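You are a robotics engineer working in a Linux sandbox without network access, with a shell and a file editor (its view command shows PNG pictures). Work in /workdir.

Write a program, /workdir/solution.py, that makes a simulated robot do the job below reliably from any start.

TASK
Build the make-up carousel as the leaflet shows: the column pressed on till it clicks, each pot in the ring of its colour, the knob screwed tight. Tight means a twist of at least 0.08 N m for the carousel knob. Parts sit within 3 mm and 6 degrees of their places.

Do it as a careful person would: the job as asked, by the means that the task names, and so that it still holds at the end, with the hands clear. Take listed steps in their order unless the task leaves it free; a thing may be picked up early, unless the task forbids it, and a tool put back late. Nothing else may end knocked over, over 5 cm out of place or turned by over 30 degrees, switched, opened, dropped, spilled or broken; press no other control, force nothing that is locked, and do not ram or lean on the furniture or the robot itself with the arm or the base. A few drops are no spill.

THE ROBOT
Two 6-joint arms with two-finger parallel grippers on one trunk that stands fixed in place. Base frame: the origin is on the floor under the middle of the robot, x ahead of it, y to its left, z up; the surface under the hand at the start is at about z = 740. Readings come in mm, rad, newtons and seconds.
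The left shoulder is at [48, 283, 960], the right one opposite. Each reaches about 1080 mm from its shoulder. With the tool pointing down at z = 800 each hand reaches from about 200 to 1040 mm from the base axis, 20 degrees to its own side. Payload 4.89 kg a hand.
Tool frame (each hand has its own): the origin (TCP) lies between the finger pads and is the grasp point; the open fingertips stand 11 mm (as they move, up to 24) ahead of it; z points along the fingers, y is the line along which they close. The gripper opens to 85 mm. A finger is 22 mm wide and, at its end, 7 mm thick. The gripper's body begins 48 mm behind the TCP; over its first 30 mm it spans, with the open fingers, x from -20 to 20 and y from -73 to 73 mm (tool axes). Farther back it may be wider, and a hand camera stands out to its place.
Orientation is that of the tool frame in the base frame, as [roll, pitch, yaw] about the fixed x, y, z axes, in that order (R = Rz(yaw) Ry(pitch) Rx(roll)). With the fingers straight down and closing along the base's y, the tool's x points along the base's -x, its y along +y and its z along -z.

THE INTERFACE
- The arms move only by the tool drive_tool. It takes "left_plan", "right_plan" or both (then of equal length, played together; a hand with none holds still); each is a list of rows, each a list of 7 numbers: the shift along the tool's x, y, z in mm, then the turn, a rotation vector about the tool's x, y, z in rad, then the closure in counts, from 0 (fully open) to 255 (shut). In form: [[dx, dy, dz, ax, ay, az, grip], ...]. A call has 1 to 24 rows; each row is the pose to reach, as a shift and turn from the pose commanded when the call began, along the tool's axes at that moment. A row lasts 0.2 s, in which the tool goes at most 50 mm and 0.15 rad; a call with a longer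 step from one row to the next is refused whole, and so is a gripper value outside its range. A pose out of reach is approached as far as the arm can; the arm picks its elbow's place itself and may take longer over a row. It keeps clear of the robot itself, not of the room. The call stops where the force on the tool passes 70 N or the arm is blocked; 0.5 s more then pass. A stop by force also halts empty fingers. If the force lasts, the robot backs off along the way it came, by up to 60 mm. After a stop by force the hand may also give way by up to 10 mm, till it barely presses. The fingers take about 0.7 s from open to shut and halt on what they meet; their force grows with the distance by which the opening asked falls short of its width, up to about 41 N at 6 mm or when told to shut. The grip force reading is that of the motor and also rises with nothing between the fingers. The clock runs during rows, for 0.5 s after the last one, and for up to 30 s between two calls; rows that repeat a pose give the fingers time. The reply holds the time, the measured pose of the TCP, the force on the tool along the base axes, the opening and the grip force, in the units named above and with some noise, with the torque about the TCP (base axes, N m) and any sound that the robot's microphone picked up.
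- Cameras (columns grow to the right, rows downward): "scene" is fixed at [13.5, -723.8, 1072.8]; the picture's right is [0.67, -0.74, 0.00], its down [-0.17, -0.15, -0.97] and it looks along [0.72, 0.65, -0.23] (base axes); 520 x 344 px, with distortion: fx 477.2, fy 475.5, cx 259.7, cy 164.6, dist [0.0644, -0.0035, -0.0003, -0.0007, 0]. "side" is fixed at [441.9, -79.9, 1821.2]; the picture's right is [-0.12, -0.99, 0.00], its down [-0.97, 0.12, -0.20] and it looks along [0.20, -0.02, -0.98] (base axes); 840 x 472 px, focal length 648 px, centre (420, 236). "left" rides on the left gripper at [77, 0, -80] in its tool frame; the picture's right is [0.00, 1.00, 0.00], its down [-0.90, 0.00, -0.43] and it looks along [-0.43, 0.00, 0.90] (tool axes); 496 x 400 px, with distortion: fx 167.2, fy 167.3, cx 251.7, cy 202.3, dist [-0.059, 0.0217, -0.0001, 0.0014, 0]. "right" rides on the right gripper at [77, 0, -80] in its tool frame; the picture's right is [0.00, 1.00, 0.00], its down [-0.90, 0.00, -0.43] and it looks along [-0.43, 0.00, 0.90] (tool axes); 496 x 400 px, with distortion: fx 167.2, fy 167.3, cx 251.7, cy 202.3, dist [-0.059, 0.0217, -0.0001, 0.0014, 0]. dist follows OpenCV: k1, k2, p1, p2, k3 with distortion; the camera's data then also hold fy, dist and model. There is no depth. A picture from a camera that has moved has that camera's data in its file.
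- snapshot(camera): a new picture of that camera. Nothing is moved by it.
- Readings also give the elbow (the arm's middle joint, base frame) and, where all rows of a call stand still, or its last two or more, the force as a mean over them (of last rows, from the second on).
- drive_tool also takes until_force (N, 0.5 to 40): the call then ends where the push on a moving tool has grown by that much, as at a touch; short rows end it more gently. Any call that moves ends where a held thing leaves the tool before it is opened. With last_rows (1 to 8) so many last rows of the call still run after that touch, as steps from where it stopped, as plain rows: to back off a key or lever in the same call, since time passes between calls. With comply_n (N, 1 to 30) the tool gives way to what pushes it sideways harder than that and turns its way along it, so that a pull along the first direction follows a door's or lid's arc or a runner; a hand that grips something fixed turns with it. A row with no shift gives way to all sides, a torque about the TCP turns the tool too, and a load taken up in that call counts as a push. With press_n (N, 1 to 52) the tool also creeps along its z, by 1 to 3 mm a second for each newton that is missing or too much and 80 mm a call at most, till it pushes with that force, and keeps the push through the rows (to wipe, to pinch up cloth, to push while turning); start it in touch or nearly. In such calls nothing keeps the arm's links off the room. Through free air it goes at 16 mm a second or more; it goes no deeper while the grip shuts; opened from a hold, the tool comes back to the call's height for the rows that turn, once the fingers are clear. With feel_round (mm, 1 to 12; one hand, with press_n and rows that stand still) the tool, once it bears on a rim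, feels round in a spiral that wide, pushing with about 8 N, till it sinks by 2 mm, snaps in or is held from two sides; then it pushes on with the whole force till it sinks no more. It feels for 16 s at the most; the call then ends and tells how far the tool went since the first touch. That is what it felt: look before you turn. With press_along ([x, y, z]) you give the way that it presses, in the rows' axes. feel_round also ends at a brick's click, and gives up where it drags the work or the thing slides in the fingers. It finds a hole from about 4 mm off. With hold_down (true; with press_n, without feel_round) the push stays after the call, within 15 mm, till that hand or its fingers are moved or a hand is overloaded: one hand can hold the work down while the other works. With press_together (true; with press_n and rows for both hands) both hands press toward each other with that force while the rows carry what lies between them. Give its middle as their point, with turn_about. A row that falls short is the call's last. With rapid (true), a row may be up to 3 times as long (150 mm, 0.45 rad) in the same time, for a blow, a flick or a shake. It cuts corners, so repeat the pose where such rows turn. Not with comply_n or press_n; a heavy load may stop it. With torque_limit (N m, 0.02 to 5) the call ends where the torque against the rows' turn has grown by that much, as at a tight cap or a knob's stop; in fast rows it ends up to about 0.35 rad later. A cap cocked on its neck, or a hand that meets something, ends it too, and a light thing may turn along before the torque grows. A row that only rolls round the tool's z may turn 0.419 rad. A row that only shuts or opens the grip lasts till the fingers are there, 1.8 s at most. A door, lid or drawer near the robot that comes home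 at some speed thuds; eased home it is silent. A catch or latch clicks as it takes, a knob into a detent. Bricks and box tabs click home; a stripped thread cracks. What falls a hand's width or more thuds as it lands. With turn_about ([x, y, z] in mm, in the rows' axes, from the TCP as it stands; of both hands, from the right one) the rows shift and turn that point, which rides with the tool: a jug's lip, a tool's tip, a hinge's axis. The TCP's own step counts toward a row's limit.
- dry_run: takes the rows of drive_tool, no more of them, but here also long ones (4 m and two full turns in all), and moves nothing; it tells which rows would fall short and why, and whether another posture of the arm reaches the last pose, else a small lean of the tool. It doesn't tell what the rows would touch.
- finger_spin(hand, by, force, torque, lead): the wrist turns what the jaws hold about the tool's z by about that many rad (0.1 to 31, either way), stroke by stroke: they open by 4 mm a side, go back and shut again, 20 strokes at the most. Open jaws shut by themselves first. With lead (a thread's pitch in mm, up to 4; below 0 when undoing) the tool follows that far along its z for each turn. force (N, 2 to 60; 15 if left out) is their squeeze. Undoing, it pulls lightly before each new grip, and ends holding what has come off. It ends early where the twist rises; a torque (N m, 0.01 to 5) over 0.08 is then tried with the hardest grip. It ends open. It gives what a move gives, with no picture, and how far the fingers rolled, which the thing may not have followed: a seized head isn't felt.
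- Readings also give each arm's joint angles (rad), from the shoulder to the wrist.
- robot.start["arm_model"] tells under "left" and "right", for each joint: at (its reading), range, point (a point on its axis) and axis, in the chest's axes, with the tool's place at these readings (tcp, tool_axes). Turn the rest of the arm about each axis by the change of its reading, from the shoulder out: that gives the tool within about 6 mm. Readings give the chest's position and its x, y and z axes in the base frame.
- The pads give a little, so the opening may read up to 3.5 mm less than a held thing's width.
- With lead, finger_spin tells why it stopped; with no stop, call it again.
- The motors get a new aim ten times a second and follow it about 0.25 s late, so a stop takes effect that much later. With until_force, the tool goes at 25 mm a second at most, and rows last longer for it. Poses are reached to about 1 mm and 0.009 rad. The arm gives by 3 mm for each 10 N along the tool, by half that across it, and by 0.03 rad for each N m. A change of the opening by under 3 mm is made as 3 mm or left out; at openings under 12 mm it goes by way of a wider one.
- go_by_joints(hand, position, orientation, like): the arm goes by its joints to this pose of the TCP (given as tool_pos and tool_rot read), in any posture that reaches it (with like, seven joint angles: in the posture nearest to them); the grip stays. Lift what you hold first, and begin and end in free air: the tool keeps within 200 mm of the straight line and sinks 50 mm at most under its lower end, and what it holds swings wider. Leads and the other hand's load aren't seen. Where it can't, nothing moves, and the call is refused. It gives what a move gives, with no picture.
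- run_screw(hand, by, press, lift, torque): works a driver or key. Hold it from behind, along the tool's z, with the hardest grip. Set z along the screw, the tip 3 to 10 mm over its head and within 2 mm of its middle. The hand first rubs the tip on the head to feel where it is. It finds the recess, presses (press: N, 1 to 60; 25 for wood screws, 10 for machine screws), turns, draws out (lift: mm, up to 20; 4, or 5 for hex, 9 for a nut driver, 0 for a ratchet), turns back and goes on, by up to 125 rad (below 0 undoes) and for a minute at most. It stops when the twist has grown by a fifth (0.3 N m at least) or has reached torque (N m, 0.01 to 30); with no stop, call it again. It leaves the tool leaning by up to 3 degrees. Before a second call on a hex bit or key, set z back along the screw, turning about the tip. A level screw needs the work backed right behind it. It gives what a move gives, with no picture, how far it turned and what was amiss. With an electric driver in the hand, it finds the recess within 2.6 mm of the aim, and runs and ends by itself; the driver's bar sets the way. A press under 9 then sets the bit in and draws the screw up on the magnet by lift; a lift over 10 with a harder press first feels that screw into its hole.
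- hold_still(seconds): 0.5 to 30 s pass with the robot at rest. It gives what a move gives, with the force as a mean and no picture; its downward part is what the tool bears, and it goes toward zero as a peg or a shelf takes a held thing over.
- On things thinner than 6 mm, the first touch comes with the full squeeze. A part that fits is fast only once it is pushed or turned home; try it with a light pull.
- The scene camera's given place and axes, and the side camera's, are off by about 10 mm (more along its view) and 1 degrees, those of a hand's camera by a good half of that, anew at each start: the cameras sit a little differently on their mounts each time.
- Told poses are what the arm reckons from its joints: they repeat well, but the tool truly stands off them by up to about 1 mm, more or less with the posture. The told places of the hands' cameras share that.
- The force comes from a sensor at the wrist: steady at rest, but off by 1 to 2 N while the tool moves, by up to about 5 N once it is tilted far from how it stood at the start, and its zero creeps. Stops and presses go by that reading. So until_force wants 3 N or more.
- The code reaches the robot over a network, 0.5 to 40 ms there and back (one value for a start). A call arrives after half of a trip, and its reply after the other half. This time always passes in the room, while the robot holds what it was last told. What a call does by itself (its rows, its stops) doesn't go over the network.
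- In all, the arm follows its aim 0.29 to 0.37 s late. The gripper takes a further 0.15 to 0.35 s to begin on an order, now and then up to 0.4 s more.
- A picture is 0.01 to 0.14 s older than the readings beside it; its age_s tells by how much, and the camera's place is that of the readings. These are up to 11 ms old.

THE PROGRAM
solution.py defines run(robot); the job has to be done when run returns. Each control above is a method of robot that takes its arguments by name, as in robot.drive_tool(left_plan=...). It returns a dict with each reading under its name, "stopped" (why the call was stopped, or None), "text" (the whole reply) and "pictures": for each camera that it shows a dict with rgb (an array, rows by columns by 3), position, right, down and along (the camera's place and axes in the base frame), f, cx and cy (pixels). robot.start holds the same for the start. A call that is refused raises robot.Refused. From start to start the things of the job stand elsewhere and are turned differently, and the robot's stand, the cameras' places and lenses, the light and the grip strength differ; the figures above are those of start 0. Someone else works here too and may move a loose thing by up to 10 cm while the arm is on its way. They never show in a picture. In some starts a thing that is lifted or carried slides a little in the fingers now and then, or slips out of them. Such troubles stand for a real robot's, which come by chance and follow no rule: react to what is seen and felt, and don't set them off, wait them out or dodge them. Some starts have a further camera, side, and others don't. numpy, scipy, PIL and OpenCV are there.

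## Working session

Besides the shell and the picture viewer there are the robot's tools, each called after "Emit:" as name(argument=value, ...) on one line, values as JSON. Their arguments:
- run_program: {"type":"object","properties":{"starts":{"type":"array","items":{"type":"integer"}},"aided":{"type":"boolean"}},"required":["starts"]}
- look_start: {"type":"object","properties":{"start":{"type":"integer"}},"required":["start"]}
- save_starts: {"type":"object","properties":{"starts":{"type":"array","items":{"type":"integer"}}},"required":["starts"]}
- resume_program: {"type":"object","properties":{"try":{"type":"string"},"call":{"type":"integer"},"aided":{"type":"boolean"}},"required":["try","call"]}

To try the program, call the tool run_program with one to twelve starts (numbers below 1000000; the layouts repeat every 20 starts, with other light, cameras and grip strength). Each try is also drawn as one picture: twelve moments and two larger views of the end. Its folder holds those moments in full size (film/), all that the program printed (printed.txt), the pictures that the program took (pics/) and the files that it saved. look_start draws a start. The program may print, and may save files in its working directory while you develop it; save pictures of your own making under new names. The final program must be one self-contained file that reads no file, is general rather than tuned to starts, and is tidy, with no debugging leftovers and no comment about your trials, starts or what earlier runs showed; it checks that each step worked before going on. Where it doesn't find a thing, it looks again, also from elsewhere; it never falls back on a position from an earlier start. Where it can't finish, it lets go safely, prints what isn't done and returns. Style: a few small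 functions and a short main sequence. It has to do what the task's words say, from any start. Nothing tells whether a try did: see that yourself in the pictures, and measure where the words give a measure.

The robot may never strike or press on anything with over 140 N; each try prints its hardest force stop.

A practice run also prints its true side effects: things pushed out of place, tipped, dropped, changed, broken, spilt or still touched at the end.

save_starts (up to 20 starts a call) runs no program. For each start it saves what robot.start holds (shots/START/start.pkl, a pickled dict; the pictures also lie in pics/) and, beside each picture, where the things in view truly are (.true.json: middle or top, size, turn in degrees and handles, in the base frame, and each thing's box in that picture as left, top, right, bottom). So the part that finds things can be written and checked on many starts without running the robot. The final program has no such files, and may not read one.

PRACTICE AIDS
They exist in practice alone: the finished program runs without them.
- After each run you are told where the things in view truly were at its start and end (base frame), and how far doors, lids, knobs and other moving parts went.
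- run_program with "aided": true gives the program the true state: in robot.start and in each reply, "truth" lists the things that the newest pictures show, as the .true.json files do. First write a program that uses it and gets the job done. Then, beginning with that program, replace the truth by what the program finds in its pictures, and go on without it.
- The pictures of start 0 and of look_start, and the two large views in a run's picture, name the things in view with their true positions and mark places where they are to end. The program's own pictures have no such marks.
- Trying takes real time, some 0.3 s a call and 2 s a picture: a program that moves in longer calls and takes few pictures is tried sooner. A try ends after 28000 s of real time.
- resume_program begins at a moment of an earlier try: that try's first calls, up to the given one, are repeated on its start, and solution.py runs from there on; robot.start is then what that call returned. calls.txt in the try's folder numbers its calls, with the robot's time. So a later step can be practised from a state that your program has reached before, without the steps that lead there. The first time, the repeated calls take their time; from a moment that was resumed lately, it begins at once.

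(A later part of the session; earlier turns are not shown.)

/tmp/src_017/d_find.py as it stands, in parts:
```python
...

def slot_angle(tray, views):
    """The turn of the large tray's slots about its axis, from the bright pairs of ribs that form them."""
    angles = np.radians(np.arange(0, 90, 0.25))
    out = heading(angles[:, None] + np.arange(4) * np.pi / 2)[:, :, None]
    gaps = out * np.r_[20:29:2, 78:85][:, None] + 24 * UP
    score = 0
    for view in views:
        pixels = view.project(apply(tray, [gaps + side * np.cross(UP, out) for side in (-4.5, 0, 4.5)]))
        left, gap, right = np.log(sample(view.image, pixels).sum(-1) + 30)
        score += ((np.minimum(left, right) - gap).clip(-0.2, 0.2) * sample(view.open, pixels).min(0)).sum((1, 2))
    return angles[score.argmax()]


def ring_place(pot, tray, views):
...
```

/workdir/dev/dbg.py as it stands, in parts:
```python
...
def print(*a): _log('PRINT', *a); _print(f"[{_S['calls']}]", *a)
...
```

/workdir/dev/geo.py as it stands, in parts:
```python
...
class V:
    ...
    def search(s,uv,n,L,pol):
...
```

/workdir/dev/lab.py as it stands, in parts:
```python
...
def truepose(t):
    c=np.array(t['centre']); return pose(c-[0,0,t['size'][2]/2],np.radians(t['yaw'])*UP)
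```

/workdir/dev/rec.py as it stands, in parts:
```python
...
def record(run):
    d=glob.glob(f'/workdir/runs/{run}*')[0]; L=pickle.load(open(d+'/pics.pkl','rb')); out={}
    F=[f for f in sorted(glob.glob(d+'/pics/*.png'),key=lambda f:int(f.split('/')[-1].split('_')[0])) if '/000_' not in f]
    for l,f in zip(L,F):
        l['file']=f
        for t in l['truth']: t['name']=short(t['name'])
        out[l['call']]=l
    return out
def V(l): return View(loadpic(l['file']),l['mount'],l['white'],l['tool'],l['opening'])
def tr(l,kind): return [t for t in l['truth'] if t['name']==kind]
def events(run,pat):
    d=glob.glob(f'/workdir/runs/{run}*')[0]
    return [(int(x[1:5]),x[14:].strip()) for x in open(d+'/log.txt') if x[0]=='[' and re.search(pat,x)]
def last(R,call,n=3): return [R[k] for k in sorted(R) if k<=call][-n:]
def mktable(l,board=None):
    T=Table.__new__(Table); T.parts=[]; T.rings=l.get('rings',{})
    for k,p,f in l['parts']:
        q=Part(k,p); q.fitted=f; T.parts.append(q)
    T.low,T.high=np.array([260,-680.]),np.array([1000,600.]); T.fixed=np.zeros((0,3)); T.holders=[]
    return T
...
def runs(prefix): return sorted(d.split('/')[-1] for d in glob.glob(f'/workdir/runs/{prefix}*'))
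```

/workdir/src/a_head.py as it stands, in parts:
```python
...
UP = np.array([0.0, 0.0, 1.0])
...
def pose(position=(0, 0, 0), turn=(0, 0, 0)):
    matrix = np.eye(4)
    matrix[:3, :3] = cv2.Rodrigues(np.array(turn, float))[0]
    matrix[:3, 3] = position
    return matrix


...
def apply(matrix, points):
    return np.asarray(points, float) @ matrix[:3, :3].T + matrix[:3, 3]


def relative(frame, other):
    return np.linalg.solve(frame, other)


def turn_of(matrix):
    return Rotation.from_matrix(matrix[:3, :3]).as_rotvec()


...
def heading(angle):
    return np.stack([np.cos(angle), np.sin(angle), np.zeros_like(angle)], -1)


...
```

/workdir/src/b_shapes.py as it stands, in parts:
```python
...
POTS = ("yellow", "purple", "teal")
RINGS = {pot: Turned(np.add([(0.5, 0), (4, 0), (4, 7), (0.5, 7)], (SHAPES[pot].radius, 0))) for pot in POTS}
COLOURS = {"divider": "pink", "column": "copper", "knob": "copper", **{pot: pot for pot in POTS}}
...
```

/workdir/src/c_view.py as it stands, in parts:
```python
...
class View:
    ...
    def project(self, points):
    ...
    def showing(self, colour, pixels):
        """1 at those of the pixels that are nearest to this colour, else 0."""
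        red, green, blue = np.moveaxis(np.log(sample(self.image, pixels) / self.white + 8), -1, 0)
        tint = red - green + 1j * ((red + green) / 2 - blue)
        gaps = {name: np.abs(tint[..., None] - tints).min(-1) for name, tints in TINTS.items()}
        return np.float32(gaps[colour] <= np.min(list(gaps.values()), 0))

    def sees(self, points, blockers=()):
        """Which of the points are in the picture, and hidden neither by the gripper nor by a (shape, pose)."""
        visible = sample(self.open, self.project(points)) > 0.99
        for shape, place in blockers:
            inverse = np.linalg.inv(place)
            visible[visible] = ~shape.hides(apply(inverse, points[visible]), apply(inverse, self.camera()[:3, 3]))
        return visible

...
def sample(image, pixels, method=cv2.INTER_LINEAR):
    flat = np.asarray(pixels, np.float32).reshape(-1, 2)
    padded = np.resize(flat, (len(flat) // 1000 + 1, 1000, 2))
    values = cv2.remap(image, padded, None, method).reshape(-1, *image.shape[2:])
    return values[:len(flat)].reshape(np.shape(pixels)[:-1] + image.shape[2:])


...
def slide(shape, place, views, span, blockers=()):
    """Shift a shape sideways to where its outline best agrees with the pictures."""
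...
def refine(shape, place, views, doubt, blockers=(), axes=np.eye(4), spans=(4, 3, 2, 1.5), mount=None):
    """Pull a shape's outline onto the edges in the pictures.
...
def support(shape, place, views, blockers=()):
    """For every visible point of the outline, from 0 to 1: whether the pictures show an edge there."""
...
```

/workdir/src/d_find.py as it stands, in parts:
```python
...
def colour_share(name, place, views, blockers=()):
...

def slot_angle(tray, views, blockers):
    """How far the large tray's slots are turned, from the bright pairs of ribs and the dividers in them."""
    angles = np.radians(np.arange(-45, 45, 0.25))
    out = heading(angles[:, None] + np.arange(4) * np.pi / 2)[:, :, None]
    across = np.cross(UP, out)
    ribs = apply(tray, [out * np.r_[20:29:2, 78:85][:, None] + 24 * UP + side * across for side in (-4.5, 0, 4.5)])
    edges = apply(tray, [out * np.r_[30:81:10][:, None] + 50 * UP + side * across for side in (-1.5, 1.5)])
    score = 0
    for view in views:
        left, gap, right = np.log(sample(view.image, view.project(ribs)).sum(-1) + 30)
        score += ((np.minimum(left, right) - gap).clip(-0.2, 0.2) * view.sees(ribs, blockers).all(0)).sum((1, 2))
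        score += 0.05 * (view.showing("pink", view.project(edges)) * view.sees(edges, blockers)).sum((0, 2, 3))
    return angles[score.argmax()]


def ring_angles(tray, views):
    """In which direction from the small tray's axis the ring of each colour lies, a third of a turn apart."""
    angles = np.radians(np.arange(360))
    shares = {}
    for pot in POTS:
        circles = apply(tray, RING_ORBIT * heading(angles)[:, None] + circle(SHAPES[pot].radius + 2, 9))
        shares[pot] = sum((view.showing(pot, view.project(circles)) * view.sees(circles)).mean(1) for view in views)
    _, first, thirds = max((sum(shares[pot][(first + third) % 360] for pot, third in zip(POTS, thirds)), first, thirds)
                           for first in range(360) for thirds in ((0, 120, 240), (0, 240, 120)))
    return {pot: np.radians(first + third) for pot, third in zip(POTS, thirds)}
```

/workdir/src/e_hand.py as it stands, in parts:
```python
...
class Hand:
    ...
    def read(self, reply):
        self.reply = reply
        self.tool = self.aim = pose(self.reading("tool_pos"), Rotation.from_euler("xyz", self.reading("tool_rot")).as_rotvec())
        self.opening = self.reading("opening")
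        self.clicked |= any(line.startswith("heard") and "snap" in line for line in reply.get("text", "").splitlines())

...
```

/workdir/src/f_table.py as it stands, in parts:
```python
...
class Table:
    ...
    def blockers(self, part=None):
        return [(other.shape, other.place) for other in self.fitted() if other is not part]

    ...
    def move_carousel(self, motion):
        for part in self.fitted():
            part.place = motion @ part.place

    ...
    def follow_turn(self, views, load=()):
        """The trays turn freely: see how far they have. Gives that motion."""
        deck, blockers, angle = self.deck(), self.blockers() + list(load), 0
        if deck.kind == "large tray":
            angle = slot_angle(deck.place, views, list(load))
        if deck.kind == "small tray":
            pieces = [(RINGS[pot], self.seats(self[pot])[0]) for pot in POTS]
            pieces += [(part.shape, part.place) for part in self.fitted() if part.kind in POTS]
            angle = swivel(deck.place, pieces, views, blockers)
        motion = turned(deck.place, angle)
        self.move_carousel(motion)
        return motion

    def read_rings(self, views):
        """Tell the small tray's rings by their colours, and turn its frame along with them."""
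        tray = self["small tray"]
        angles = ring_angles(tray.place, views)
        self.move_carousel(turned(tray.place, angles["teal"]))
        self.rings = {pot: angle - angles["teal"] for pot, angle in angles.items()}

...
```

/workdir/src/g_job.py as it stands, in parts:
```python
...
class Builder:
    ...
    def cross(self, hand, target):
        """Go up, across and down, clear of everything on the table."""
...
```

```bash
cd /workdir && cat > dev/lg.sh <<'EOF'
#!/bin/bash
grep -a -v -E "sighted|hold kept|calibrated|stock|checked True|turned by -?0\.|lowered gap -?[01]\.|found .* ERR \[ ?-?[01]\.[0-9 ] +-?[01]\.[0-9 ] +-?[01]\.|picked .* ERR \[ ?-?[01]\.[0-9 ] +-?[01]\.[0-9 ] +-?[01]\.|fingers rolled: 10|spun False" runs/$1/log.txt | cut -c1-${2:-190}
EOF
chmod +x dev/lg.sh; grep -a -h "hold" runs/019_start*/log.txt | grep -a -v reply | cut -c1-175 | awk '{print}' | head -90
```

```text
[  77  130.2] hold kept [0. 0. 0.] [0. 0. 0.] true slide [-0.5  0.3  0.3] at [645.5 -39.3 817.3] lean 0.1 ERR [-0.5 -0.3  0.3] tt 0 yaw -88.0 sup 0.26
[ 107  174.6] hold kept [0. 0. 0.] [0. 0. 0.] true slide [ 0.6 -0.1 -0.2] at [645.6 -39.9 832.8] lean 0.3 ERR [ 0.6  0.1 -0.2] tt 0 yaw -96.0 sup 0.51
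[ 137  220.8] hold CHANGED [ 2.5  0.  -8. ] [ 0.  -2.7 -0. ] true slide [0.2 0.3 0.7] at [695.7 -46.1 852.6] lean 2.6 ERR [-2.3 -0.1  8.6] tt 0 yaw -6.0 sup 0.43
[ 144  249.5] hold kept [0. 0. 0.] [ 0. -0. -0.] true slide [-1.5  0.5  7.7] at [445.9  54.5 788.8] lean 0.3 ERR [-1.1 -0.5  7.8] tt 3 yaw 0.0 sup 0.45
[ 168  288.5] hold CHANGED [-9.9 -0.  20.2] [-0.   2.1  0. ] true slide [-1.  -0.7 -0. ] at [708.9 -42.7 823.8] lean 2.2 ERR [  8.9   0.3 -20.2] tt 0 yaw -3.0 sup 0.54
[  65  114.4] hold kept [0. 0. 0.] [0. 0. 0.] true slide [-0.8 -0.3 -0.3] at [677.2 -20.6 798.7] lean 0.3 ERR [-0.8  0.4 -0.3] tt 0 yaw 84.0 sup 0.75
[  95  160.3] hold kept [0. 0. 0.] [-0.  0. -0.] true slide [-0.5  0.1  1.1] at [677.5 -21.1 817.1] lean 0.1 ERR [-0.5 -0.1  1.1] tt 2 yaw 134.0 sup 0.43
[ 121  212.1] hold kept [0. 0. 0.] [0. 0. 0.] true slide [0.3 0.2 0.3] at [673.3 -21.2 833.3] lean 0.2 ERR [ 0.3 -0.2  0.3] tt 0 yaw -95.0 sup 0.54
[ 144  243.0] hold kept [0. 0. 0.] [0. 0. 0.] true slide [-0.1 -0.5  0.1] at [727.  -26.5 845.1] lean 0.1 ERR [-0.   0.5  0.1] tt 0 yaw -5.0 sup 0.19
[ 174  292.4] hold kept [0. 0. 0.] [0. 0. 0.] true slide [-0.7 -1.   0.2] at [678.9  31.5 845.2] lean 0.1 ERR [-1.1 -0.5  0.2] tt 0 yaw 84.0 sup 0.56
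[ 197  327.2] hold CHANGED [-3.5 -0.   8.3] [0.  1.9 0. ] true slide [-0.8 -0.2 -0.2] at [623.7 -15.1 836.5] lean 2.0 ERR [ 2.7 -0.1 -8.5] tt 0 yaw -7.0 sup 0.58
[ 203  343.0] hold kept [0. 0. 0.] [-0. -0. -0.] true slide [ 2.3  0.2 -8.6] at [470.6  42.8 787.5] lean 0.0 ERR [ 2.6 -0.2 -8.5] tt 2 yaw 0.0 sup 0.62
[ 227  383.0] hold kept [0. 0. 0.] [0. 0. 0.] true slide [-0.2 -0.2  0.2] at [620.8 -15.8 845.2] lean 0.2 ERR [-0.2  0.2  0.2] tt 0 yaw -6.0 sup 0.29
[ 257  432.2] hold CHANGED [-2.4  0.   0.2] [ 0. -2.  0.] true slide [-0.6 -0.3  0.1] at [666.9 -71.2 844.9] lean 1.8 ERR [-0.1  1.8 -0.1] tt 0 yaw 84.0 sup 0.70
[ 289  495.7] hold kept [0. 0. 0.] [0. 0. 0.] true slide [ 0.5 -0.4  0.3] at [673.5 -20.5 908.3] lean 0.3 ERR [0.5 0.5 0.3] tt 0 yaw -83.0 sup 0.55
[ 336  567.5] hold kept [0. 0. 0.] [0. 0. 0.] true slide [-0.5 -0.3  0.6] at [672.5 -20.7 985.6] lean 0.2 ERR [-0.5  0.3  0.6] tt 0 yaw -61.0 sup 0.72
[ 360  608.8] hold kept [0. 0. 0.] [0. 0. 0.] true slide [-0.7 -0.4  0.2] at [673.6  23.3 935.2] lean 0.2 ERR [-0.4 -0.7  0.2] tt 0 yaw 61.0 sup 0.61
[ 384  649.6] hold kept [0. 0. 0.] [-0. -0.  0.] true slide [-0.6  0.1 -0.2] at [709.4 -43.9 968.8] lean 0.0 ERR [-0.6  0.1 -0.2] tt 0 yaw 18.0 sup 0.38
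[ 407  690.9] hold kept [0. 0. 0.] [0. 0. 0.] true slide [-0.7  0.2  0.7] at [710.3 -44.1 939.7] lean 0.3 ERR [-0.7 -0.1  0.7] tt 1 yaw 34.0 sup 0.53
[ 430  729.5] hold kept [0. 0. 0.] [-0.  0. -0.] true slide [-1.1 -0.6  0.5] at [710.1 -44.1 939.5] lean 0.0 ERR [-0.9  0.9  0.5] tt 0 yaw 32.0 sup 0.53
[ 453  768.0] hold CHANGED [-2.2  0.   3. ] [-0.  5.  0.] true slide [-0.6 -0.1  0.8] at [711.5 -45.5 936.8] lean 4.9 ERR [ 1.5 -0.5 -2.2] tt 0 yaw 45.0 sup 0.50
[ 476  804.2] hold CHANGED [-0.2 -0.  -0.3] [-0.   4.7 -0. ] true slide [-0.5 -0.4  0.7] at [633.6 -40.7 964. ] lean 4.8 ERR [-0.4  0.3  1. ] tt 0 yaw 174.0 sup 0.63
[ 506  853.6] hold CHANGED [-0.3 -0.   3.8] [-0.   0.1  0. ] true slide [-1.   0.2  4.8] at [674.3 -21.2 982.1] lean 0.1 ERR [-0.7 -0.2  1.1] tt 0 yaw 60.0 sup 0.38
[  78  136.2] hold kept [0. 0. 0.] [-0. -0.  0.] true slide [-0.2 -0.3  0.3] at [604.8 -61.7 816.3] lean 0.2 ERR [-0.2  0.3  0.3] tt 0 yaw -165.0 sup 0.57
[ 101  169.9] hold kept [0. 0. 0.] [0. 0. 0.] true slide [-2.  -0.8  0.2] at [604.  -61.2 833.2] lean 0.1 ERR [-2.   0.8  0.2] tt 0 yaw 53.0 sup 0.47
[ 131  215.6] hold kept [0. 0. 0.] [0. 0. 0.] true slide [ 0.4  0.1 -0.2] at [649.3 -93.3 844.8] lean 0.1 ERR [ 0.3 -0.3 -0.2] tt 0 yaw -37.0 sup 0.45
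[ 154  248.8] hold kept [0. 0. 0.] [0. 0. 0.] true slide [ 0.7 -0.  -0. ] at [637.4 -18.4 857. ] lean 0.1 ERR [ 0.4  0.6 -0. ] tt 0 yaw 53.0 sup 0.39
[ 177  283.2] hold kept [0. 0. 0.] [0. 0. 0.] true slide [ 0.2  0.4 -0.5] at [563.9 -29.5 845.5] lean 0.2 ERR [-0.1 -0.5 -0.5] tt 0 yaw -36.0 sup 0.57
[ 200  315.9] hold kept [0. 0. 0.] [0. 0. 0.] true slide [-0.3 -0.5  0.6] at [ 574.4 -102.9  844.6] lean 0.2 ERR [-0.6  0.1  0.6] tt 0 yaw 53.0 sup 0.42
[ 232  378.8] hold CHANGED [-3.  -0.   3.1] [-0.   1.6  0. ] true slide [-1.  -0.3 -0.2] at [608.  -61.8 903.6] lean 1.7 ERR [ 2.   0.2 -3.4] tt 0 yaw -96.0 sup 0.65
[ 260  425.1] hold kept [0. 0. 0.] [0. 0. 0.] true slide [-0.7  0.1 -0.3] at [605.4 -61.1 984.7] lean 0.2 ERR [-0.6 -0.1 -0.3] tt 0 yaw -5.0 sup 0.54
[ 284  463.9] hold kept [0. 0. 0.] [0. 0. 0.] true slide [-0.5  0.1  0.1] at [569.5 -34.8 966.1] lean 0.3 ERR [-0.5  0.2  0.1] tt 1 yaw 54.0 sup 0.25
[ 307  503.3] hold kept [0. 0. 0.] [-0.  0.  0.] true slide [0.3 0.3 1. ] at [ 669.  -476.3  789.2] lean 0.0 ERR [ 1.  -0.3  0.2] tt 1 yaw -10.0 sup 0.63
[ 324  532.3] hold CHANGED [-2.3 -0.   2. ] [ 0.   5.8 -0. ] true slide [-0.2 -0.7  0.2] at [646.9 -41.9 937.2] lean 5.9 ERR [ 1.9  1.1 -1.8] tt 0 yaw -1.0 sup 0.56
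[ 347  568.1] hold CHANGED [-0.7  0.   0. ] [0.  4.4 0. ] true slide [-0.5 -0.5  1.7] at [646.2 -42.4 939.7] lean 4.6 ERR [0.2 0.6 1.7] tt 1 yaw -6.0 sup 0.40
[ 370  603.2] hold CHANGED [-3.3 -0.   3.3] [ 0.   5.3 -0. ] true slide [-0.5  0.   1.5] at [648.8 -41.9 937.2] lean 5.2 ERR [ 2.8  0.1 -1.8] tt 0 yaw -7.0 sup 0.57
[ 393  640.3] hold CHANGED [-2.8  0.   3.7] [0.  5.7 0. ] true slide [-0.1  0.1  1.4] at [647.6 -42.3 965.7] lean 5.5 ERR [ 2.6  0.7 -2.3] tt 0 yaw -2.0 sup 0.55
[ 416  677.7] hold CHANGED [-2.8 -0.   4.1] [0.  5.6 0. ] true slide [-0.  -0.2  1.3] at [647.6 -42.  965.2] lean 5.6 ERR [ 2.6  1.  -2.8] tt 1 yaw 7.0 sup 0.52
[  65  113.2] hold kept [0. 0. 0.] [0. 0. 0.] true slide [ 1.6 -0.2  0.5] at [564.6 -80.8 790.5] lean 0.1 ERR [1.6 0.2 0.5] tt 0 yaw -93.0 sup 0.51
[  88  141.6] hold kept [0. 0. 0.] [-0.  0. -0.] true slide [ 0.3 -0.9  1.9] at [564.3 -80.1 790.9] lean 0.2 ERR [0.3 0.9 1.9] tt 0 yaw -94.0 sup 0.54
[ 111  170.4] hold kept [0. 0. 0.] [0. 0. 0.] true slide [ 1.2 -1.2  1.5] at [563.2 -79.8 790.5] lean 0.2 ERR [1.2 1.2 1.5] tt 0 yaw -98.0 sup 0.60
[ 134  198.1] hold kept [0. 0. 0.] [-0.  0.  0.] true slide [ 1.1 -0.9  1.4] at [563.1 -79.1 790.4] lean 0.2 ERR [1.1 0.9 1.4] tt 0 yaw -104.0 sup 0.53
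[ 157  226.3] hold kept [0. 0. 0.] [0. 0. 0.] true slide [ 0.6 -0.7  0.6] at [561.6 -78.3 790.6] lean 0.2 ERR [0.6 0.7 0.6] tt 0 yaw -104.0 sup 0.42
[  78  141.6] hold kept [0. 0. 0.] [-0. -0.  0.] true slide [0.3 0.2 0.1] at [593.3 -89.2 817.1] lean 0.2 ERR [ 0.3 -0.2  0.1] tt 0 yaw -164.0 sup 0.50
[ 101  175.3] hold kept [0. 0. 0.] [0. 0. 0.] true slide [ 0.3 -0.4  0.3] at [593.3 -88.6 833.3] lean 0.1 ERR [0.3 0.4 0.3] tt 0 yaw -87.0 sup 0.46
[ 136  225.7] hold kept [0. 0. 0.] [0. 0. 0.] true slide [-0.3  0.1 -0.6] at [647.7 -86.2 845.4] lean 0.2 ERR [-0.3 -0.2 -0.6] tt 0 yaw 2.0 sup 0.33
[ 166  276.1] hold CHANGED [-1.9 -0.   2.9] [-0.   0.2 -0. ] true slide [ 0.1 -0.3  0.6] at [592.4 -37.9 841.6] lean 0.4 ERR [ 0.4 -1.9 -2.4] tt 0 yaw -87.0 sup 0.62
[ 198  333.4] hold kept [0. 0. 0.] [0. 0. 0.] true slide [0.6 0.1 0.5] at [541.6 -90.1 845.5] lean 0.1 ERR [ 0.6 -0.1  0.5] tt 0 yaw 2.0 sup 0.49
[ 229  377.4] hold kept [0. 0. 0.] [0. 0. 0.] true slide [0.8 0.1 0.3] at [ 595.9 -141.8  845.3] lean 0.4 ERR [-0.1 -0.8  0.3] tt 0 yaw -88.0 sup 0.54
[ 236  406.2] hold CHANGED [ 1.1  0.  -4. ] [ 0.  0. -0.] true slide [ 0.9 -0.4 -0.8] at [608.8 129.4 800.2] lean 0.4 ERR [-0.2  0.4  3.2] tt 1 yaw 0.0 sup 0.61
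[ 259  440.0] hold kept [0. 0. 0.] [0. 0. 0.] true slide [-0.2  0.2 -0.7] at [ 599.8 -141.8  844.3] lean 0.0 ERR [-0.2  0.2 -0.7] tt 0 yaw -84.0 sup 0.50
[ 284  490.5] hold kept [0. 0. 0.] [0. 0. 0.] true slide [ 0.7 -0.1  0.6] at [594.7 -87.9 907.6] lean 0.4 ERR [0.7 0.1 0.6] tt 1 yaw -95.0 sup 0.58
[ 325  554.5] hold kept [0. 0. 0.] [0. 0. 0.] true slide [1.3 0.2 0.2] at [594.3 -88.2 985.2] lean 0.1 ERR [ 1.3 -0.2  0.2] tt 0 yaw -165.0 sup 0.64
[ 349  593.6] hold kept [0. 0. 0.] [0. 0. 0.] true slide [ 0.9  0.2 -0.1] at [637.9 -98.2 964.9] lean 0.3 ERR [ 0.9 -0.2 -0.1] tt 0 yaw -78.0 sup 0.76
[ 372  634.2] hold kept [0. 0. 0.] [0. 0. 0.] true slide [ 0.8 -0.2  1.7] at [403.9  84.3 789.2] lean 0.2 ERR [1.9 0.3 0.2] tt 0 yaw -167.0 sup 0.63
[ 396  678.1] hold kept [0. 0. 0.] [0. 0. 0.] true slide [ 0.3  0.  -0.2] at [ 563.2 -118.9  939.8] lean 0.2 ERR [ 0.2  0.1 -0.2] tt 0 yaw -136.0 sup 0.62
[ 426  728.4] hold CHANGED [ 2.3 -0.  -3.2] [ 0.  -0.8  0. ] true slide [ 0.7 -0.2  0.5] at [582.2 -42.5 966.7] lean 0.7 ERR [-0.8  1.5  3.7] tt 0 yaw 139.0 sup 0.66
[ 433  758.7] hold CHANGED [-2.   0.   3.2] [0.  0.5 0. ] true slide [-1.5  0.2  3.8] at [602.5 121.8 787.6] lean 0.8 ERR [ 0.5 -0.2  0.6] tt 0 yaw -161.0 sup 0.77
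[ 457  800.7] hold kept [0. 0. 0.] [0. 0. 0.] true slide [ 1.2 -0.7  0.3] at [581.9 -46.  964.3] lean 0.1 ERR [ 0.9 -1.   0.3] tt 0 yaw 123.0 sup 0.32
[ 480  839.8] hold kept [0. 0. 0.] [0. 0. 0.] true slide [-0.7 -0.4 -0.1] at [593.3 -88.6 985.9] lean 0.1 ERR [-0.7  0.4 -0.1] tt 3 yaw -137.0 sup 0.48
[  76  130.4] hold kept [0. 0. 0.] [-0.  0.  0.] true slide [ 0.7  0.9 -0. ] at [571.7  58.1 817. ] lean 0.2 ERR [ 0.7 -0.9 -0. ] tt 0 yaw -81.0 sup 0.42
[ 101  167.5] hold kept [0. 0. 0.] [0. 0. 0.] true slide [-0.8  1.2 -0.3] at [572.2  57.8 832.7] lean 0.1 ERR [-0.8 -1.2 -0.3] tt 0 yaw -83.0 sup 0.48
[ 127  221.0] hold kept [0. 0. 0.] [0. 0. 0.] true slide [-0.7  0.5 -0.1] at [622.4  66.4 844.9] lean 0.3 ERR [-0.6 -0.6 -0.1] tt 0 yaw 8.0 sup 0.11
[ 150  257.6] hold kept [0. 0. 0.] [0. 0. 0.] true slide [0.  0.6 0.1] at [562.4 110.9 845.1] lean 0.3 ERR [-0.6 -0.1  0.1] tt 0 yaw -81.0 sup 0.52
[ 180  308.3] hold CHANGED [-6.7  0.  16.8] [ 0.   2.3 -0. ] true slide [-0.7  0.2 -0.2] at [523.9  51.7 827.9] lean 2.1 ERR [  5.9   0.7 -17.1] tt 0 yaw 9.0 sup 0.42
[ 210  357.3] hold CHANGED [-5.2 -0.  13.1] [-0.   0.8  0. ] true slide [-0.6  0.8 -0. ] at [523.5  51.9 831.8] lean 1.0 ERR [  4.5  -0.1 -13.2] tt 1 yaw 8.0 sup 0.18
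[ 233  393.0] hold CHANGED [-3.3 -0.   6.6] [-0.  -0.4  0. ] true slide [-3.   0.4 -0.6] at [521.4  53.6 838.8] lean 0.4 ERR [ 0.4 -0.4 -7.2] tt 17 yaw 6.0 sup 0.24
[ 256  427.8] hold kept [0. 0. 0.] [0. 0. 0.] true slide [-1.   0.5  0.4] at [518.   54.4 845.4] lean 0.1 ERR [-1.  -0.6  0.4] tt 3 yaw 5.0 sup 0.17
[ 279  464.1] hold CHANGED [-1.6  0.   3. ] [-0.  -1.9  0. ] true slide [-0.1  0.6  2.9] at [573.5   4.4 841.8] lean 1.7 ERR [-0.5 -1.6 -0.2] tt 0 yaw -86.0 sup 0.64
[ 286  492.2] hold CHANGED [-0.9  0.   4.3] [0.  1.8 0. ] true slide [ 1.   0.6 -0.3] at [672.8 243.4 789.4] lean 2.2 ERR [ 1.8 -0.6 -4.6] tt 3 yaw 0.0 sup 0.25
[ 309  525.3] hold CHANGED [0.7 0.  2.5] [ 0.   4.3 -0. ] true slide [-0.5  0.6 -0.1] at [578.2   7.1 842.4] lean 4.2 ERR [-0.8  1.1 -2.6] tt 0 yaw -80.0 sup 0.54
[ 334  573.0] hold CHANGED [-4.2 -0.   6.2] [ 0.   1.7 -0. ] true slide [-0.1  0.5  0.9] at [574.1  59.7 900.6] lean 1.8 ERR [ 4.1 -0.3 -5.4] tt 0 yaw -90.0 sup 0.45
[ 370  631.5] hold kept [0. 0. 0.] [0. 0. 0.] true slide [-1.6  0.2  0.3] at [570.4  59.7 985.3] lean 0.2 ERR [-1.6 -0.3  0.3] tt 0 yaw -165.0 sup 0.38
[ 394  670.9] hold kept [0. 0. 0.] [0. 0. 0.] true slide [-1.2  0.1 -0. ] at [612.8  47.9 966. ] lean 0.2 ERR [-1.2 -0.1 -0. ] tt 0 yaw 137.0 sup 0.43
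[ 417  707.4] hold kept [0. 0. 0.] [0. 0. 0.] true slide [-0.2 -0.4  0.1] at [539.6  29.2 940.1] lean 0.3 ERR [-0.4  0.2  0.1] tt 0 yaw -132.0 sup 0.37
[ 441  747.8] hold CHANGED [ 1.2 -0.  -1.1] [-0.  5. -0.] true slide [ 0.6  0.2 -0.7] at [558.5 103.5 965.3] lean 4.8 ERR [-0.5  0.5  0.3] tt 0 yaw 60.0 sup 0.52
[ 471  801.2] hold CHANGED [-5.7 -0.   5. ] [-0.  -0.1 -0. ] true slide [-1.2  0.8  0.7] at [663.6 495.1 773.9] lean 90.1 ERR [-1.4 -0.9 -6.1] tt 89 yaw -95.0 sup 0.38
[ 488  829.7] hold kept [0. 0. 0.] [ 0.  0. -0.] true slide [0.4 0.2 1.2] at [666.2 497.8 780.3] lean 0.1 ERR [ 1.2 -0.2  0.3] tt 2 yaw -162.0 sup 0.57
[ 505  857.8] hold CHANGED [ 5.1  0.  -6.1] [  0.  -12.5  -0. ] true slide [-1.   1.4  0.1] at [564.9  58.9 993.2] lean 12.4 ERR [-6.1 -1.1  6.2] tt 0 yaw -164.0 sup 0.43
[ 512  885.3] hold kept [0. 0. 0.] [0. 0. 0.] true slide [-5.7  1.2  5.9] at [674.6 225.8 788.9] lean 0.4 ERR [-4.4 -1.2  6.9] tt 12 yaw -162.0 sup 0.60
[ 535  921.2] hold kept [0. 0. 0.] [0. 0. 0.] true slide [-0.2  0.7  0.2] at [570.8  58.3 986.2] lean 0.2 ERR [-0.2 -0.7  0.2] tt 0 yaw -167.0 sup 0.39
```

```bash
cd /workdir && grep -a -h "sighted .* large tray" runs/019_start*/log.txt runs/018_start*/log.txt | python3 -c "
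import sys,re
for l in sys.stdin:
    m=re.search(r'yaw (\S+) turn (\S+)',l)
    if m: print(l[1:5].strip(), '%.1f'%((float(m[2])-float(m[1])+45)%90-45), end=' | ')
"; echo; dev/lg.sh 019_start66 170 | head -60
```

```text
117 -0.2 | 124 -0.2 | 155 0.6 | 180 0.6 | 187 0.8 | 131 -0.3 | 154 -0.3 | 161 -0.5 | 184 -0.5 | 214 -0.3 | 237 0.2 | 244 0.0 | 269 -0.3 | 276 0.2 | 303 -0.3 | 310 -0.3 | 111 0.5 | 118 0.3 | 141 0.5 | 164 0.3 | 187 0.3 | 212 0.3 | 219 0.0 | 247 7.0 | 111 -0.5 | 146 -0.3 | 153 -0.3 | 178 0.0 | 185 0.5 | 208 0.7 | 246 0.0 | 271 0.2 | 299 6.0 | 114 0.2 | 137 -0.3 | 160 -0.5 | 167 -0.3 | 190 0.2 | 197 0.2 | 220 0.0 | 243 -0.3 | 266 -0.3 | 296 -0.5 | 321 -0.5 | 350 0.2 | 357 0.2 | 
[  58  104.7] ==== fit bearing
[  88  155.7] ==== fit large tray
[ 111  188.7] ==== fit divider
[ 146  240.1] ==== fit divider
[ 166  276.1] hold CHANGED [-1.9 -0.   2.9] [-0.   0.2 -0. ] true slide [ 0.1 -0.3  0.6] at [592.4 -37.9 841.6] lean 0.4 ERR [ 0.4 -1.9 -2.4] tt 0 yaw -87.0 sup 0.62
[ 168  280.1] lowered gap 14.7 goal [592.1 -35.9 782. ] off [0.5 0.3] F [-0.6 -0.4  0.1]
[ 169  287.9]    reply drive_tool ['the right tool went since the first touch: [1.1, -2.0, -12.5]', 'stopped in row 10 (right hand): it sank and bears again, or is held f
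[ 169  287.9] pressed 10 {'feel_round': 4} [593.4 -35.8 834.2] [0.3 0.1 1.2]
[ 178  299.7] ==== fit divider
[ 208  347.5] ==== fit divider
[ 214  354.0] found divider at [739.6 -25.6 771. ] lean 0.0 ERR [ 0.6 -2.6  0. ] tt 0 yaw 3.0 [0.3, 0.46, 0.35]
[ 216  357.3] PRINT Trying again: the divider is no longer where it was.
[ 216  357.3] ==== fit divider
[ 229  377.4] turned by -7.0 now -5.3 at [594.2 -88.7 801. ] lean 0.0 ERR [0.2 0.3 0. ] tt 0 yaw -89.0
[ 231  381.2] lowered gap 19.8 goal [ 589.3 -141.5  782. ] off [ 0.1 -0.1] F [-0.1  0.   1.1]
[ 232  398.5]    reply drive_tool ['the left tool went since the first touch: [5.1, -1.4, -4.3]']
[ 233  399.8] pressed 10 {'feel_round': 4} [ 594.9 -143.2  850. ] [-0.4  0.7  3.7]
[ 234  400.9] PRINT Trying again: the divider doesn't go into its place.
[ 236  406.2] hold CHANGED [ 1.1  0.  -4. ] [ 0.  0. -0.] true slide [ 0.9 -0.4 -0.8] at [608.8 129.4 800.2] lean 0.4 ERR [-0.2  0.4  3.2] tt 1 yaw 0.0 sup 0.61
[ 238  410.3] lowered gap 4.4 goal [610.9 129.5 748. ] off [-0.8 -0. ] F [-0.1  0.1  1.2]
[ 240  413.1] ==== fit divider
[ 259  440.0] turned by -7.3 now -1.3 at [593.8 -88.8 801. ] lean 0.0 ERR [0.8 0.2 0. ] tt 0 yaw -84.0
[ 261  443.6] lowered gap 20.0 goal [ 592.7 -141.8  782. ] off [ 0.3 -0.5] F [0.2 0.2 1.1]
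[ 262  454.8]    reply drive_tool ['the left tool went since the first touch: [4.6, -3.2, -21.5]', 'stopped in row 10 (left hand): it sank and bears again, or is held fro
[ 262  454.8] pressed 10 {'feel_round': 4} [ 597.6 -145.7  832.6] [0.1 0.3 1.6]
[ 271  467.1] ==== fit column
[ 288  498.5] pressed 20 {} [595.  -88.4 915.2] [0.  0.2 8.6]
[ 289  501.1]    reply drive_tool ['heard: snap']
[ 290  502.4] pressed 30 {} [594.8 -88.3 911.8] [-0.3 -0.5 10.2]
[ 292  505.5] PRINT Trying again: the left hand was stopped on its way.
[ 292  505.5] ==== fit column
[ 299  517.9] ==== fit small tray
[ 311  534.3]    reply drive_tool ['stopped in row 4 (right hand): the held thing left the tool; the commanded pose is now the measured one']
[ 311  534.3] PRINT Trying again: the small tray slipped out of the fingers.
[ 312  535.5] ==== fit small tray
[ 336  571.7] ==== fit yellow
[ 359  609.4] ==== fit purple
[ 365  618.5] move aside purple [403.9  84.5 740. ]
[ 406  691.6] ==== fit teal
[ 426  728.4] hold CHANGED [ 2.3 -0.  -3.2] [ 0.  -0.8  0. ] true slide [ 0.7 -0.2  0.5] at [582.2 -42.5 966.7] lean 0.7 ERR [-0.8  1.5  3.7] tt 0 yaw 139.0 sup 0.66
[ 428  734.5] lowered gap 4.5 goal [583.2 -45.3 891. ] off [0.7 0.1] F [-0.5  1.   0.6]
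[ 429  751.8]    reply drive_tool ['the right tool went since the first touch: [-2.5, 0.5, -0.6]']
[ 430  753.0] pressed 10 {'feel_round': 4} [582.9 -45.8 926.9] [ 0.2 -0.5  4.9]
[ 431  754.2] PRINT Trying again: the teal doesn't go into its place.
[ 433  758.7] hold CHANGED [-2.   0.   3.2] [0.  0.5 0. ] true slide [-1.5  0.2  3.8] at [602.5 121.8 787.6] lean 0.8 ERR [ 0.5 -0.2  0.6] tt 0 yaw -161.0 sup 0.77
[ 437  765.4] ==== fit teal
[ 467  817.8] ==== fit knob
[ 483  864.3]    reply finger_spin ['fingers rolled: 6.283', 'strokes: 3']
[ 502  900.3] helper swung [ 0.2 -0.2  0.   2.5  0.8 -1.4 -0. ]
[ 515 1075.3]    reply finger_spin ['fingers rolled: 1.431', 'strokes: 3', 'stopped: the twist at the wrist rose to the torque asked for']
[ 516 1076.6] spun True [593.4 -87.7 975.7] [0.1 0.6 0.2]
[ 522 1085.1] tightened True 0.31 yaw 0.41 helper 27.4 [-0.3 -4.3 -2.3]
[ 533 1107.9] PRINT The carousel is built.
[ 535 1114.1] END real 2796 s cpu 57 {'drive_tool': 1680, 'snapshot': 106, 'finger_spin': 940, 'go_by_joints': 9}grep: runs/018_start*/log.txt: No such file or directory
```

```bash
cd /workdir && cat > dev/t_slot.py <<'EOF'
exec(open('/workdir/dev/rec.py').read())
def scores(tray, views, blockers):
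    angles = np.radians(np.arange(-45, 45, 0.25))
    out = heading(angles[:, None] + np.arange(4) * np.pi / 2)[:, :, None]
    across = np.cross(UP, out)
    ribs = apply(tray, [out * np.r_[20:29:2, 78:85][:, None] + 24 * UP + side * across for side in (-4.5, 0, 4.5)])
    edges = apply(tray, [out * np.r_[30:81:10][:, None] + 50 * UP + side * across for side in (-1.5, 1.5)])
    a=b=0
    for view in views:
        left, gap, right = np.log(sample(view.image, view.project(ribs)).sum(-1) + 30)
        a += ((np.minimum(left, right) - gap).clip(-0.2, 0.2) * view.sees(ribs, blockers).all(0)).sum((1, 2))
        b += 0.05 * (view.showing("pink", view.project(edges)) * view.sees(edges, blockers)).sum((0, 2, 3))
    return angles,a,b
for run in runs('019'):
    R=record(run); o=[]
    for c,txt in events(run,'sighted .* large tray'):
        L=last(R,c); vs=[V(l) for l in L]; t=tr(L[-1],'large tray')[0]
        tray=truepose(t); tray[:3,3]=np.array(t['centre'])-[0,0,23]
        n=sum(f for k,p,f in L[-1]['parts'] if k=='divider')
        ang,a,b=scores(tray,vs,[])
        d=np.degrees(ang); i=a.argmax(); far=abs((d-d[i]+45)%90-45)>3
        o.append('n%d r%.1f(%.1f/%.1f) p%.1f(%.1f)'%(n,d[i],a[i],a[far].max(),d[b.argmax()],b.max()))
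    print(run,' | '.join(o))
EOF
python3 dev/t_slot.py
```

```text
019_start0 n0 r-0.2(19.8/2.5) p-37.2(0.2) | n0 r0.0(20.3/5.1) p-1.5(0.3) | n0 r0.5(19.0/1.4) p-13.8(0.2) | n1 r0.5(16.0/1.9) p-0.5(1.0) | n0 r1.0(16.1/1.5) p-1.8(1.0)
019_start111 n0 r-0.5(20.9/5.7) p7.3(0.2) | n1 r-0.2(16.1/2.6) p0.0(1.1) | n1 r-0.2(13.5/4.2) p0.2(1.1) | n2 r-0.5(10.5/-0.1) p0.2(3.0) | n2 r-0.5(11.9/-0.1) p0.0(2.9) | n3 r0.0(12.8/1.9) p0.2(3.9) | n3 r0.0(12.7/-1.1) p0.0(4.1) | n4 r-0.2(8.8/-3.0) p-0.2(5.9) | n4 r0.2(10.6/-0.7) p0.0(5.5) | n4 r10.2(-3.6/-4.0) p0.0(6.2) | n4 r-9.0(-1.5/-3.8) p0.2(6.3)
019_start21 n0 r0.5(13.6/2.5) p-44.5(0.2) | n0 r0.2(18.0/1.2) p32.0(0.2) | n1 r0.8(12.9/0.7) p1.2(1.2) | n2 r0.2(11.6/0.4) p0.8(2.4) | n3 r0.2(8.7/-1.1) p0.2(3.7) | n4 r0.0(4.5/-2.7) p0.2(4.3) | n4 r0.2(8.0/-4.0) p0.2(3.8) | n4 r0.0(-1.7/-2.5) p0.0(4.6)
019_start42 
019_start66 n0 r-0.2(21.2/3.0) p-11.0(0.3) | n1 r-0.8(18.2/4.1) p0.0(1.0) | n1 r-0.2(15.3/1.2) p0.2(1.2) | n2 r0.0(12.1/0.8) p-0.2(2.9) | n2 r0.2(11.5/2.5) p0.2(2.8) | n3 r0.8(12.3/0.9) p0.5(4.1) | n3 r-0.2(11.8/1.0) p-0.2(4.0) | n4 r0.0(9.9/-0.9) p-0.5(4.8) | n4 r6.0(-0.5/-4.5) p-0.8(6.1)
019_start88 n0 r0.0(18.8/1.8) p-21.8(0.2) | n1 r-0.8(13.3/1.7) p0.5(1.1) | n2 r-1.5(10.3/1.6) p0.8(2.6) | n2 r-1.2(13.0/0.8) p0.5(2.8) | n3 r-0.2(9.5/-0.7) p1.0(3.7) | n2 r-0.5(4.0/-1.4) p1.5(3.7) | n3 r0.0(6.4/-1.3) p1.5(3.5) | n3 r-1.0(5.3/-0.9) p1.5(3.5) | n3 r-0.2(10.0/-0.8) p-0.2(3.4) | n3 r-1.2(9.2/-1.6) p0.8(3.5) | n4 r-0.5(7.3/-2.2) p-0.5(5.3) | n4 r11.0(-2.7/-4.6) p0.2(5.7) | n4 r-8.8(-3.2/-3.6) p0.0(6.0)
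```

```bash
cd /workdir && ls runs/*/log.txt | head -30; python3 - <<'EOF'
import re
s=open('src/d_find.py').read()
old=s[s.index('def slot_angle'):s.index('def ring_angles')]
new='''def slot_angle(tray, views):
    """How far the large tray's slots are turned, from its bright pairs of ribs; 0 if these are hidden."""
    angles = np.radians(np.arange(-45, 45, 0.25))
    out = heading(angles[:, None] + np.arange(4) * np.pi / 2)[:, :, None]
    ribs = apply(tray, [out * np.r_[20:29:2, 78:85][:, None] + 24 * UP + side * np.cross(UP, out) for side in (-4.5, 0, 4.5)])
    score = 0
    for view in views:
        left, gap, right = np.log(sample(view.image, view.project(ribs)).sum(-1) + 30)
        score += ((np.minimum(left, right) - gap).clip(-0.2, 0.2) * view.sees(ribs).all(0)).sum((1, 2))
    return angles[score.argmax()] if score.max() > 2 else 0


'''
open('src/d_find.py','w').write(s.replace(old,new))
s=open('src/f_table.py').read()
s=s.replace("angle = slot_angle(deck.place, views, list(load))","angle = slot_angle(deck.place, views)")
open('src/f_table.py','w').write(s)
EOF
cat > dev/t_check.py <<'EOF'
exec(open('/workdir/dev/rec.py').read())
kinds=sys.argv[1].split(',')
for run in runs('019'):
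    R=record(run)
    for c,txt in events(run,'checked'):
        kind=re.match(r'checked \w+ (.*?) at',txt)[1]
        if kind not in kinds: continue
        L=last(R,c); vs=[V(l) for l in L]; T=mktable(L[-1])
        at=np.array([float(x) for x in re.search(r'at \[(.*?)\]',txt)[1].split()])
        part=min((p for p in T.parts if p.kind==kind and p.fitted),key=lambda p:np.linalg.norm(p.centre-at))
        deck=T.deck(); bl=T.blockers(deck)
        place=refine(deck.shape,deck.place,vs,(4,4,0,0,0,0),bl); T.move_carousel(pose(place[:3,3]-deck.place[:3,3]))
        if deck.kind=='small tray': T.read_rings(vs)
        T.follow_turn(vs)
        t=min(tr(L[-1],kind),key=lambda t:np.linalg.norm(t['centre']-part.centre))
        bl=T.blockers(part)
        if kind in POTS: bl=bl+[(RINGS[kind],part.place)]
        true=part.place[:3,:3].T@(t['centre']-part.centre)
        p0,_=slide(part.shape,part.place,vs,10,bl)
        p1=refine(part.shape,p0,vs,(3,3,2,0.05,0.05,0.05),bl)
        off=part.place[:3,:3].T@(apply(p1,part.shape.middle)-part.centre)
        print(run[9:],c,kind,txt[8:13],'true',true.round(1),t['tilt'],'| slide',relative(part.place,p0)[:3,3].round(0),'fit',off.round(1),np.degrees(turn_of(relative(part.place,p1))).round(1),'sup %.2f %.2f'%(support(part.shape,part.place,vs,bl).mean(),support(part.shape,p1,vs,bl).mean()),'col %.2f'%(colour_share(kind,p1,vs,bl) if kind in COLOURS else 1))
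EOF
python3 dev/t_check.py divider,yellow,purple,teal
```

```text
runs/019_start0/log.txt
runs/019_start111/log.txt
runs/019_start21/log.txt
runs/019_start42/log.txt
runs/019_start66/log.txt
runs/019_start88/log.txt
0 180 divider False true [ 1.  -0.1  8. ] 18 | slide [-6. -0.  4.] fit [-6.9 -0.1  7.1] [ 1.2  6.4 -0.2] sup 0.36 0.43 col 0.93
111 154 divider True  true [0.4 0.3 0. ] 0 | slide [-4. -0.  0.] fit [-2.5 -0.3  0.6] [-0.8 -0.2 -0.1] sup 0.51 0.53 col 0.92
111 184 divider True  true [ 0.3 -0.7  0. ] 0 | slide [ 0. -0.  0.] fit [-0.4  0.4  0.9] [-0.3  0.4 -0.5] sup 0.41 0.49 col 0.79
111 237 divider True  true [0.3 0.8 0. ] 0 | slide [-2. -0.  0.] fit [-2.5  0.1  0.4] [-0.1 -0.1 -1. ] sup 0.47 0.52 col 0.92
111 269 divider True  true [ 0.7 -1.2  0. ] 0 | slide [ 0. -0.  0.] fit [0.7 0.  0.6] [-0.2 -0.7  0.9] sup 0.41 0.45 col 0.89
111 370 yellow True  true [-0.  -0.6  0. ] 0 | slide [ 0. -0.  0.] fit [ 0.  -0.1  1.3] [-0.3  0.6 -0.2] sup 0.61 0.75 col 0.84
111 394 purple False true [-0.   0.3  0. ] 0 | slide [-0.  0.  0.] fit [0.2 0.  1.1] [ 0.6 -0.   0. ] sup 0.65 0.72 col 1.00
111 417 purple False true [ 1.2 -0.9  0. ] 0 | slide [0. 0. 0.] fit [ 0.2 -0.5  1.1] [-0.2 -0.9 -3.1] sup 0.59 0.72 col 1.00
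111 440 purple False true [ 0.6 -0.4  0. ] 0 | slide [0. 0. 0.] fit [ 0.2 -0.5  0.8] [ 0.3 -0.7  0.1] sup 0.62 0.74 col 1.00
111 463 purple True  true [ 0.8 -0.4  0. ] 0 | slide [0. 0. 0.] fit [ 0.2 -0.1  0.9] [-0.4 -0.5  0. ] sup 0.69 0.72 col 1.00
111 486 teal True  true [0.6 0.1 0. ] 0 | slide [0. 0. 0.] fit [-0.1  0.1  0.9] [-0.  -0.3 -1.3] sup 0.72 0.78 col 1.00
21 141 divider True  true [-0.5 -0.6  0. ] 0 | slide [0. 0. 0.] fit [-1.2 -0.   0.7] [ 0.2  0.6 -0. ] sup 0.48 0.51 col 0.75
21 164 divider True  true [-1.1  0.5  0. ] 0 | slide [ 0. -0.  0.] fit [-0.9  0.6  0.9] [-0.1  0.4 -0.4] sup 0.41 0.52 col 0.70
21 187 divider True  true [-0.   0.2  0. ] 0 | slide [0. 0. 0.] fit [0.2 0.1 1.7] [ 0.4  0.5 -0. ] sup 0.42 0.57 col 0.71
21 212 divider True  true [-2.   4.5  0. ] 0 | slide [-8.  2. -4.] fit [-7.7  2.2 -3.5] [ 1.5 -3.   1.7] sup 0.15 0.28 col 0.55
21 294 yellow True  true [-0.1 -0.9  0. ] 0 | slide [-0.  0.  0.] fit [-0.  -0.2  1.3] [-0.2 -0.4  0. ] sup 0.65 0.73 col 0.82
21 334 purple False true [-0.4  0.2  0. ] 0 | slide [0. 0. 0.] fit [-2.4  0.8  0.7] [1.8 7.  0. ] sup 0.63 0.63 col 1.00
21 357 purple False true [0.3 0.2 0. ] 0 | slide [-0.  0.  0.] fit [-2.   0.4  1.6] [ 0.1  6.6 -0. ] sup 0.57 0.65 col 1.00
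21 380 purple False true [ 0.1 -0.3  0. ] 0 | slide [-0.  0.  0.] fit [-2.4  0.3  0.8] [-0.5  6.2  0.1] sup 0.63 0.63 col 0.99
21 403 purple False true [0.4 0.2 0. ] 0 | slide [-0. -0.  0.] fit [-2.4  1.   1. ] [1.2 6.5 0.1] sup 0.59 0.64 col 0.99
21 426 purple False true [0.5 0.1 0. ] 0 | slide [0. 0. 0.] fit [-2.4  0.5  1.3] [0.6 7.1 0.2] sup 0.60 0.63 col 0.99
66 146 divider True  true [-0.3 -0.1  0. ] 0 | slide [-4.  0.  0.] fit [-4.7  0.3  1.1] [-0.3  1.8  0.3] sup 0.46 0.52 col 0.93
66 178 divider True  true [ 0.  -0.8  0. ] 0 | slide [-0.  0.  0.] fit [ 0.2 -0.3  0.7] [ 0.2 -0.1 -0.2] sup 0.45 0.51 col 0.69
66 208 divider True  true [-0.2  0.4  0. ] 0 | slide [-6.  0.  0.] fit [-6.1  0.8  0.2] [ 0.8 -0.2 -0.2] sup 0.42 0.52 col 0.60
66 271 divider True  true [ 1.6 -5.8  0. ] 0 | slide [ 4. -3. -4.] fit [ 1.1 -2.1 -1.6] [-0.2  2.6 -2.6] sup 0.16 0.28 col 0.55
66 359 yellow True  true [-0.9 -0.1  0. ] 0 | slide [0. 0. 0.] fit [-0.1  0.   0.4] [-0.2  0.2 -0. ] sup 0.81 0.82 col 0.85
66 406 purple True  true [-0.2 -0.4  0. ] 0 | slide [0. 0. 0.] fit [0.2 0.2 0.5] [-0.2 -0.3 -1.1] sup 0.70 0.74 col 0.97
66 467 teal True  true [-0.9 -1.   0. ] 0 | slide [-0.  0.  0.] fit [-0.8 -0.4  0.4] [-0.3 -0.4 -0.2] sup 0.52 0.71 col 0.94
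88 137 divider True  true [0.3 0.7 0. ] 0 | slide [-2.  0.  0.] fit [-4.4  0.6 -0.9] [0.7 0.2 0.1] sup 0.47 0.57 col 0.91
88 160 divider True  true [0.9 0.6 0. ] 0 | slide [-0.  0.  0.] fit [ 0.5 -0.2 -0. ] [ 0.2  0.4 -0.2] sup 0.44 0.47 col 0.65
88 190 divider False true [-3.4 -0.4 10. ] 22 | slide [-5.  5. -4.] fit [-6.   4.3 -3.4] [-1.7  0.5 -2.2] sup 0.09 0.17 col 0.77
88 220 divider False true [-4.4 -1.9 10. ] 22 | slide [ -5. -10.  -4.] fit [-5.3 -9.  -3.9] [2.7 3.9 1.9] sup 0.12 0.23 col 0.64
88 243 divider False true [ 5.1 -0.2  8. ] 18 | slide [-2.  0.  4.] fit [-2.6  0.7  6.3] [-0.4 -2.5 -1.1] sup 0.12 0.24 col 0.65
88 266 divider True  true [2.3 0.2 0. ] 0 | slide [-2.  0.  0.] fit [-2.4  0.5 -0. ] [ 0.6 -0.5  0.1] sup 0.47 0.53 col 0.81
88 321 divider True  true [-1.4  1.2  0. ] 0 | slide [-0.  0.  0.] fit [-0.7  0.  -0.9] [0.5 0.1 0.8] sup 0.46 0.53 col 0.94
88 404 yellow True  true [ 0.8 -1.2  0. ] 0 | slide [0. 0. 0.] fit [ 0.7 -0.1  0.1] [ 0.1 -0.7  0. ] sup 0.68 0.75 col 0.80
88 427 purple True  true [ 0.5 -0.7  0. ] 0 | slide [0. 0. 0.] fit [0.3 0.4 0.3] [-0.  -0.1 -0.2] sup 0.64 0.71 col 1.00
88 451 teal True  true [-0.1  0.7  0. ] 0 | slide [-0.  0.  0.] fit [-0.1 -0.4  0.2] [ 0.7 -0.5 -0. ] sup 0.67 0.74 col 1.00
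```

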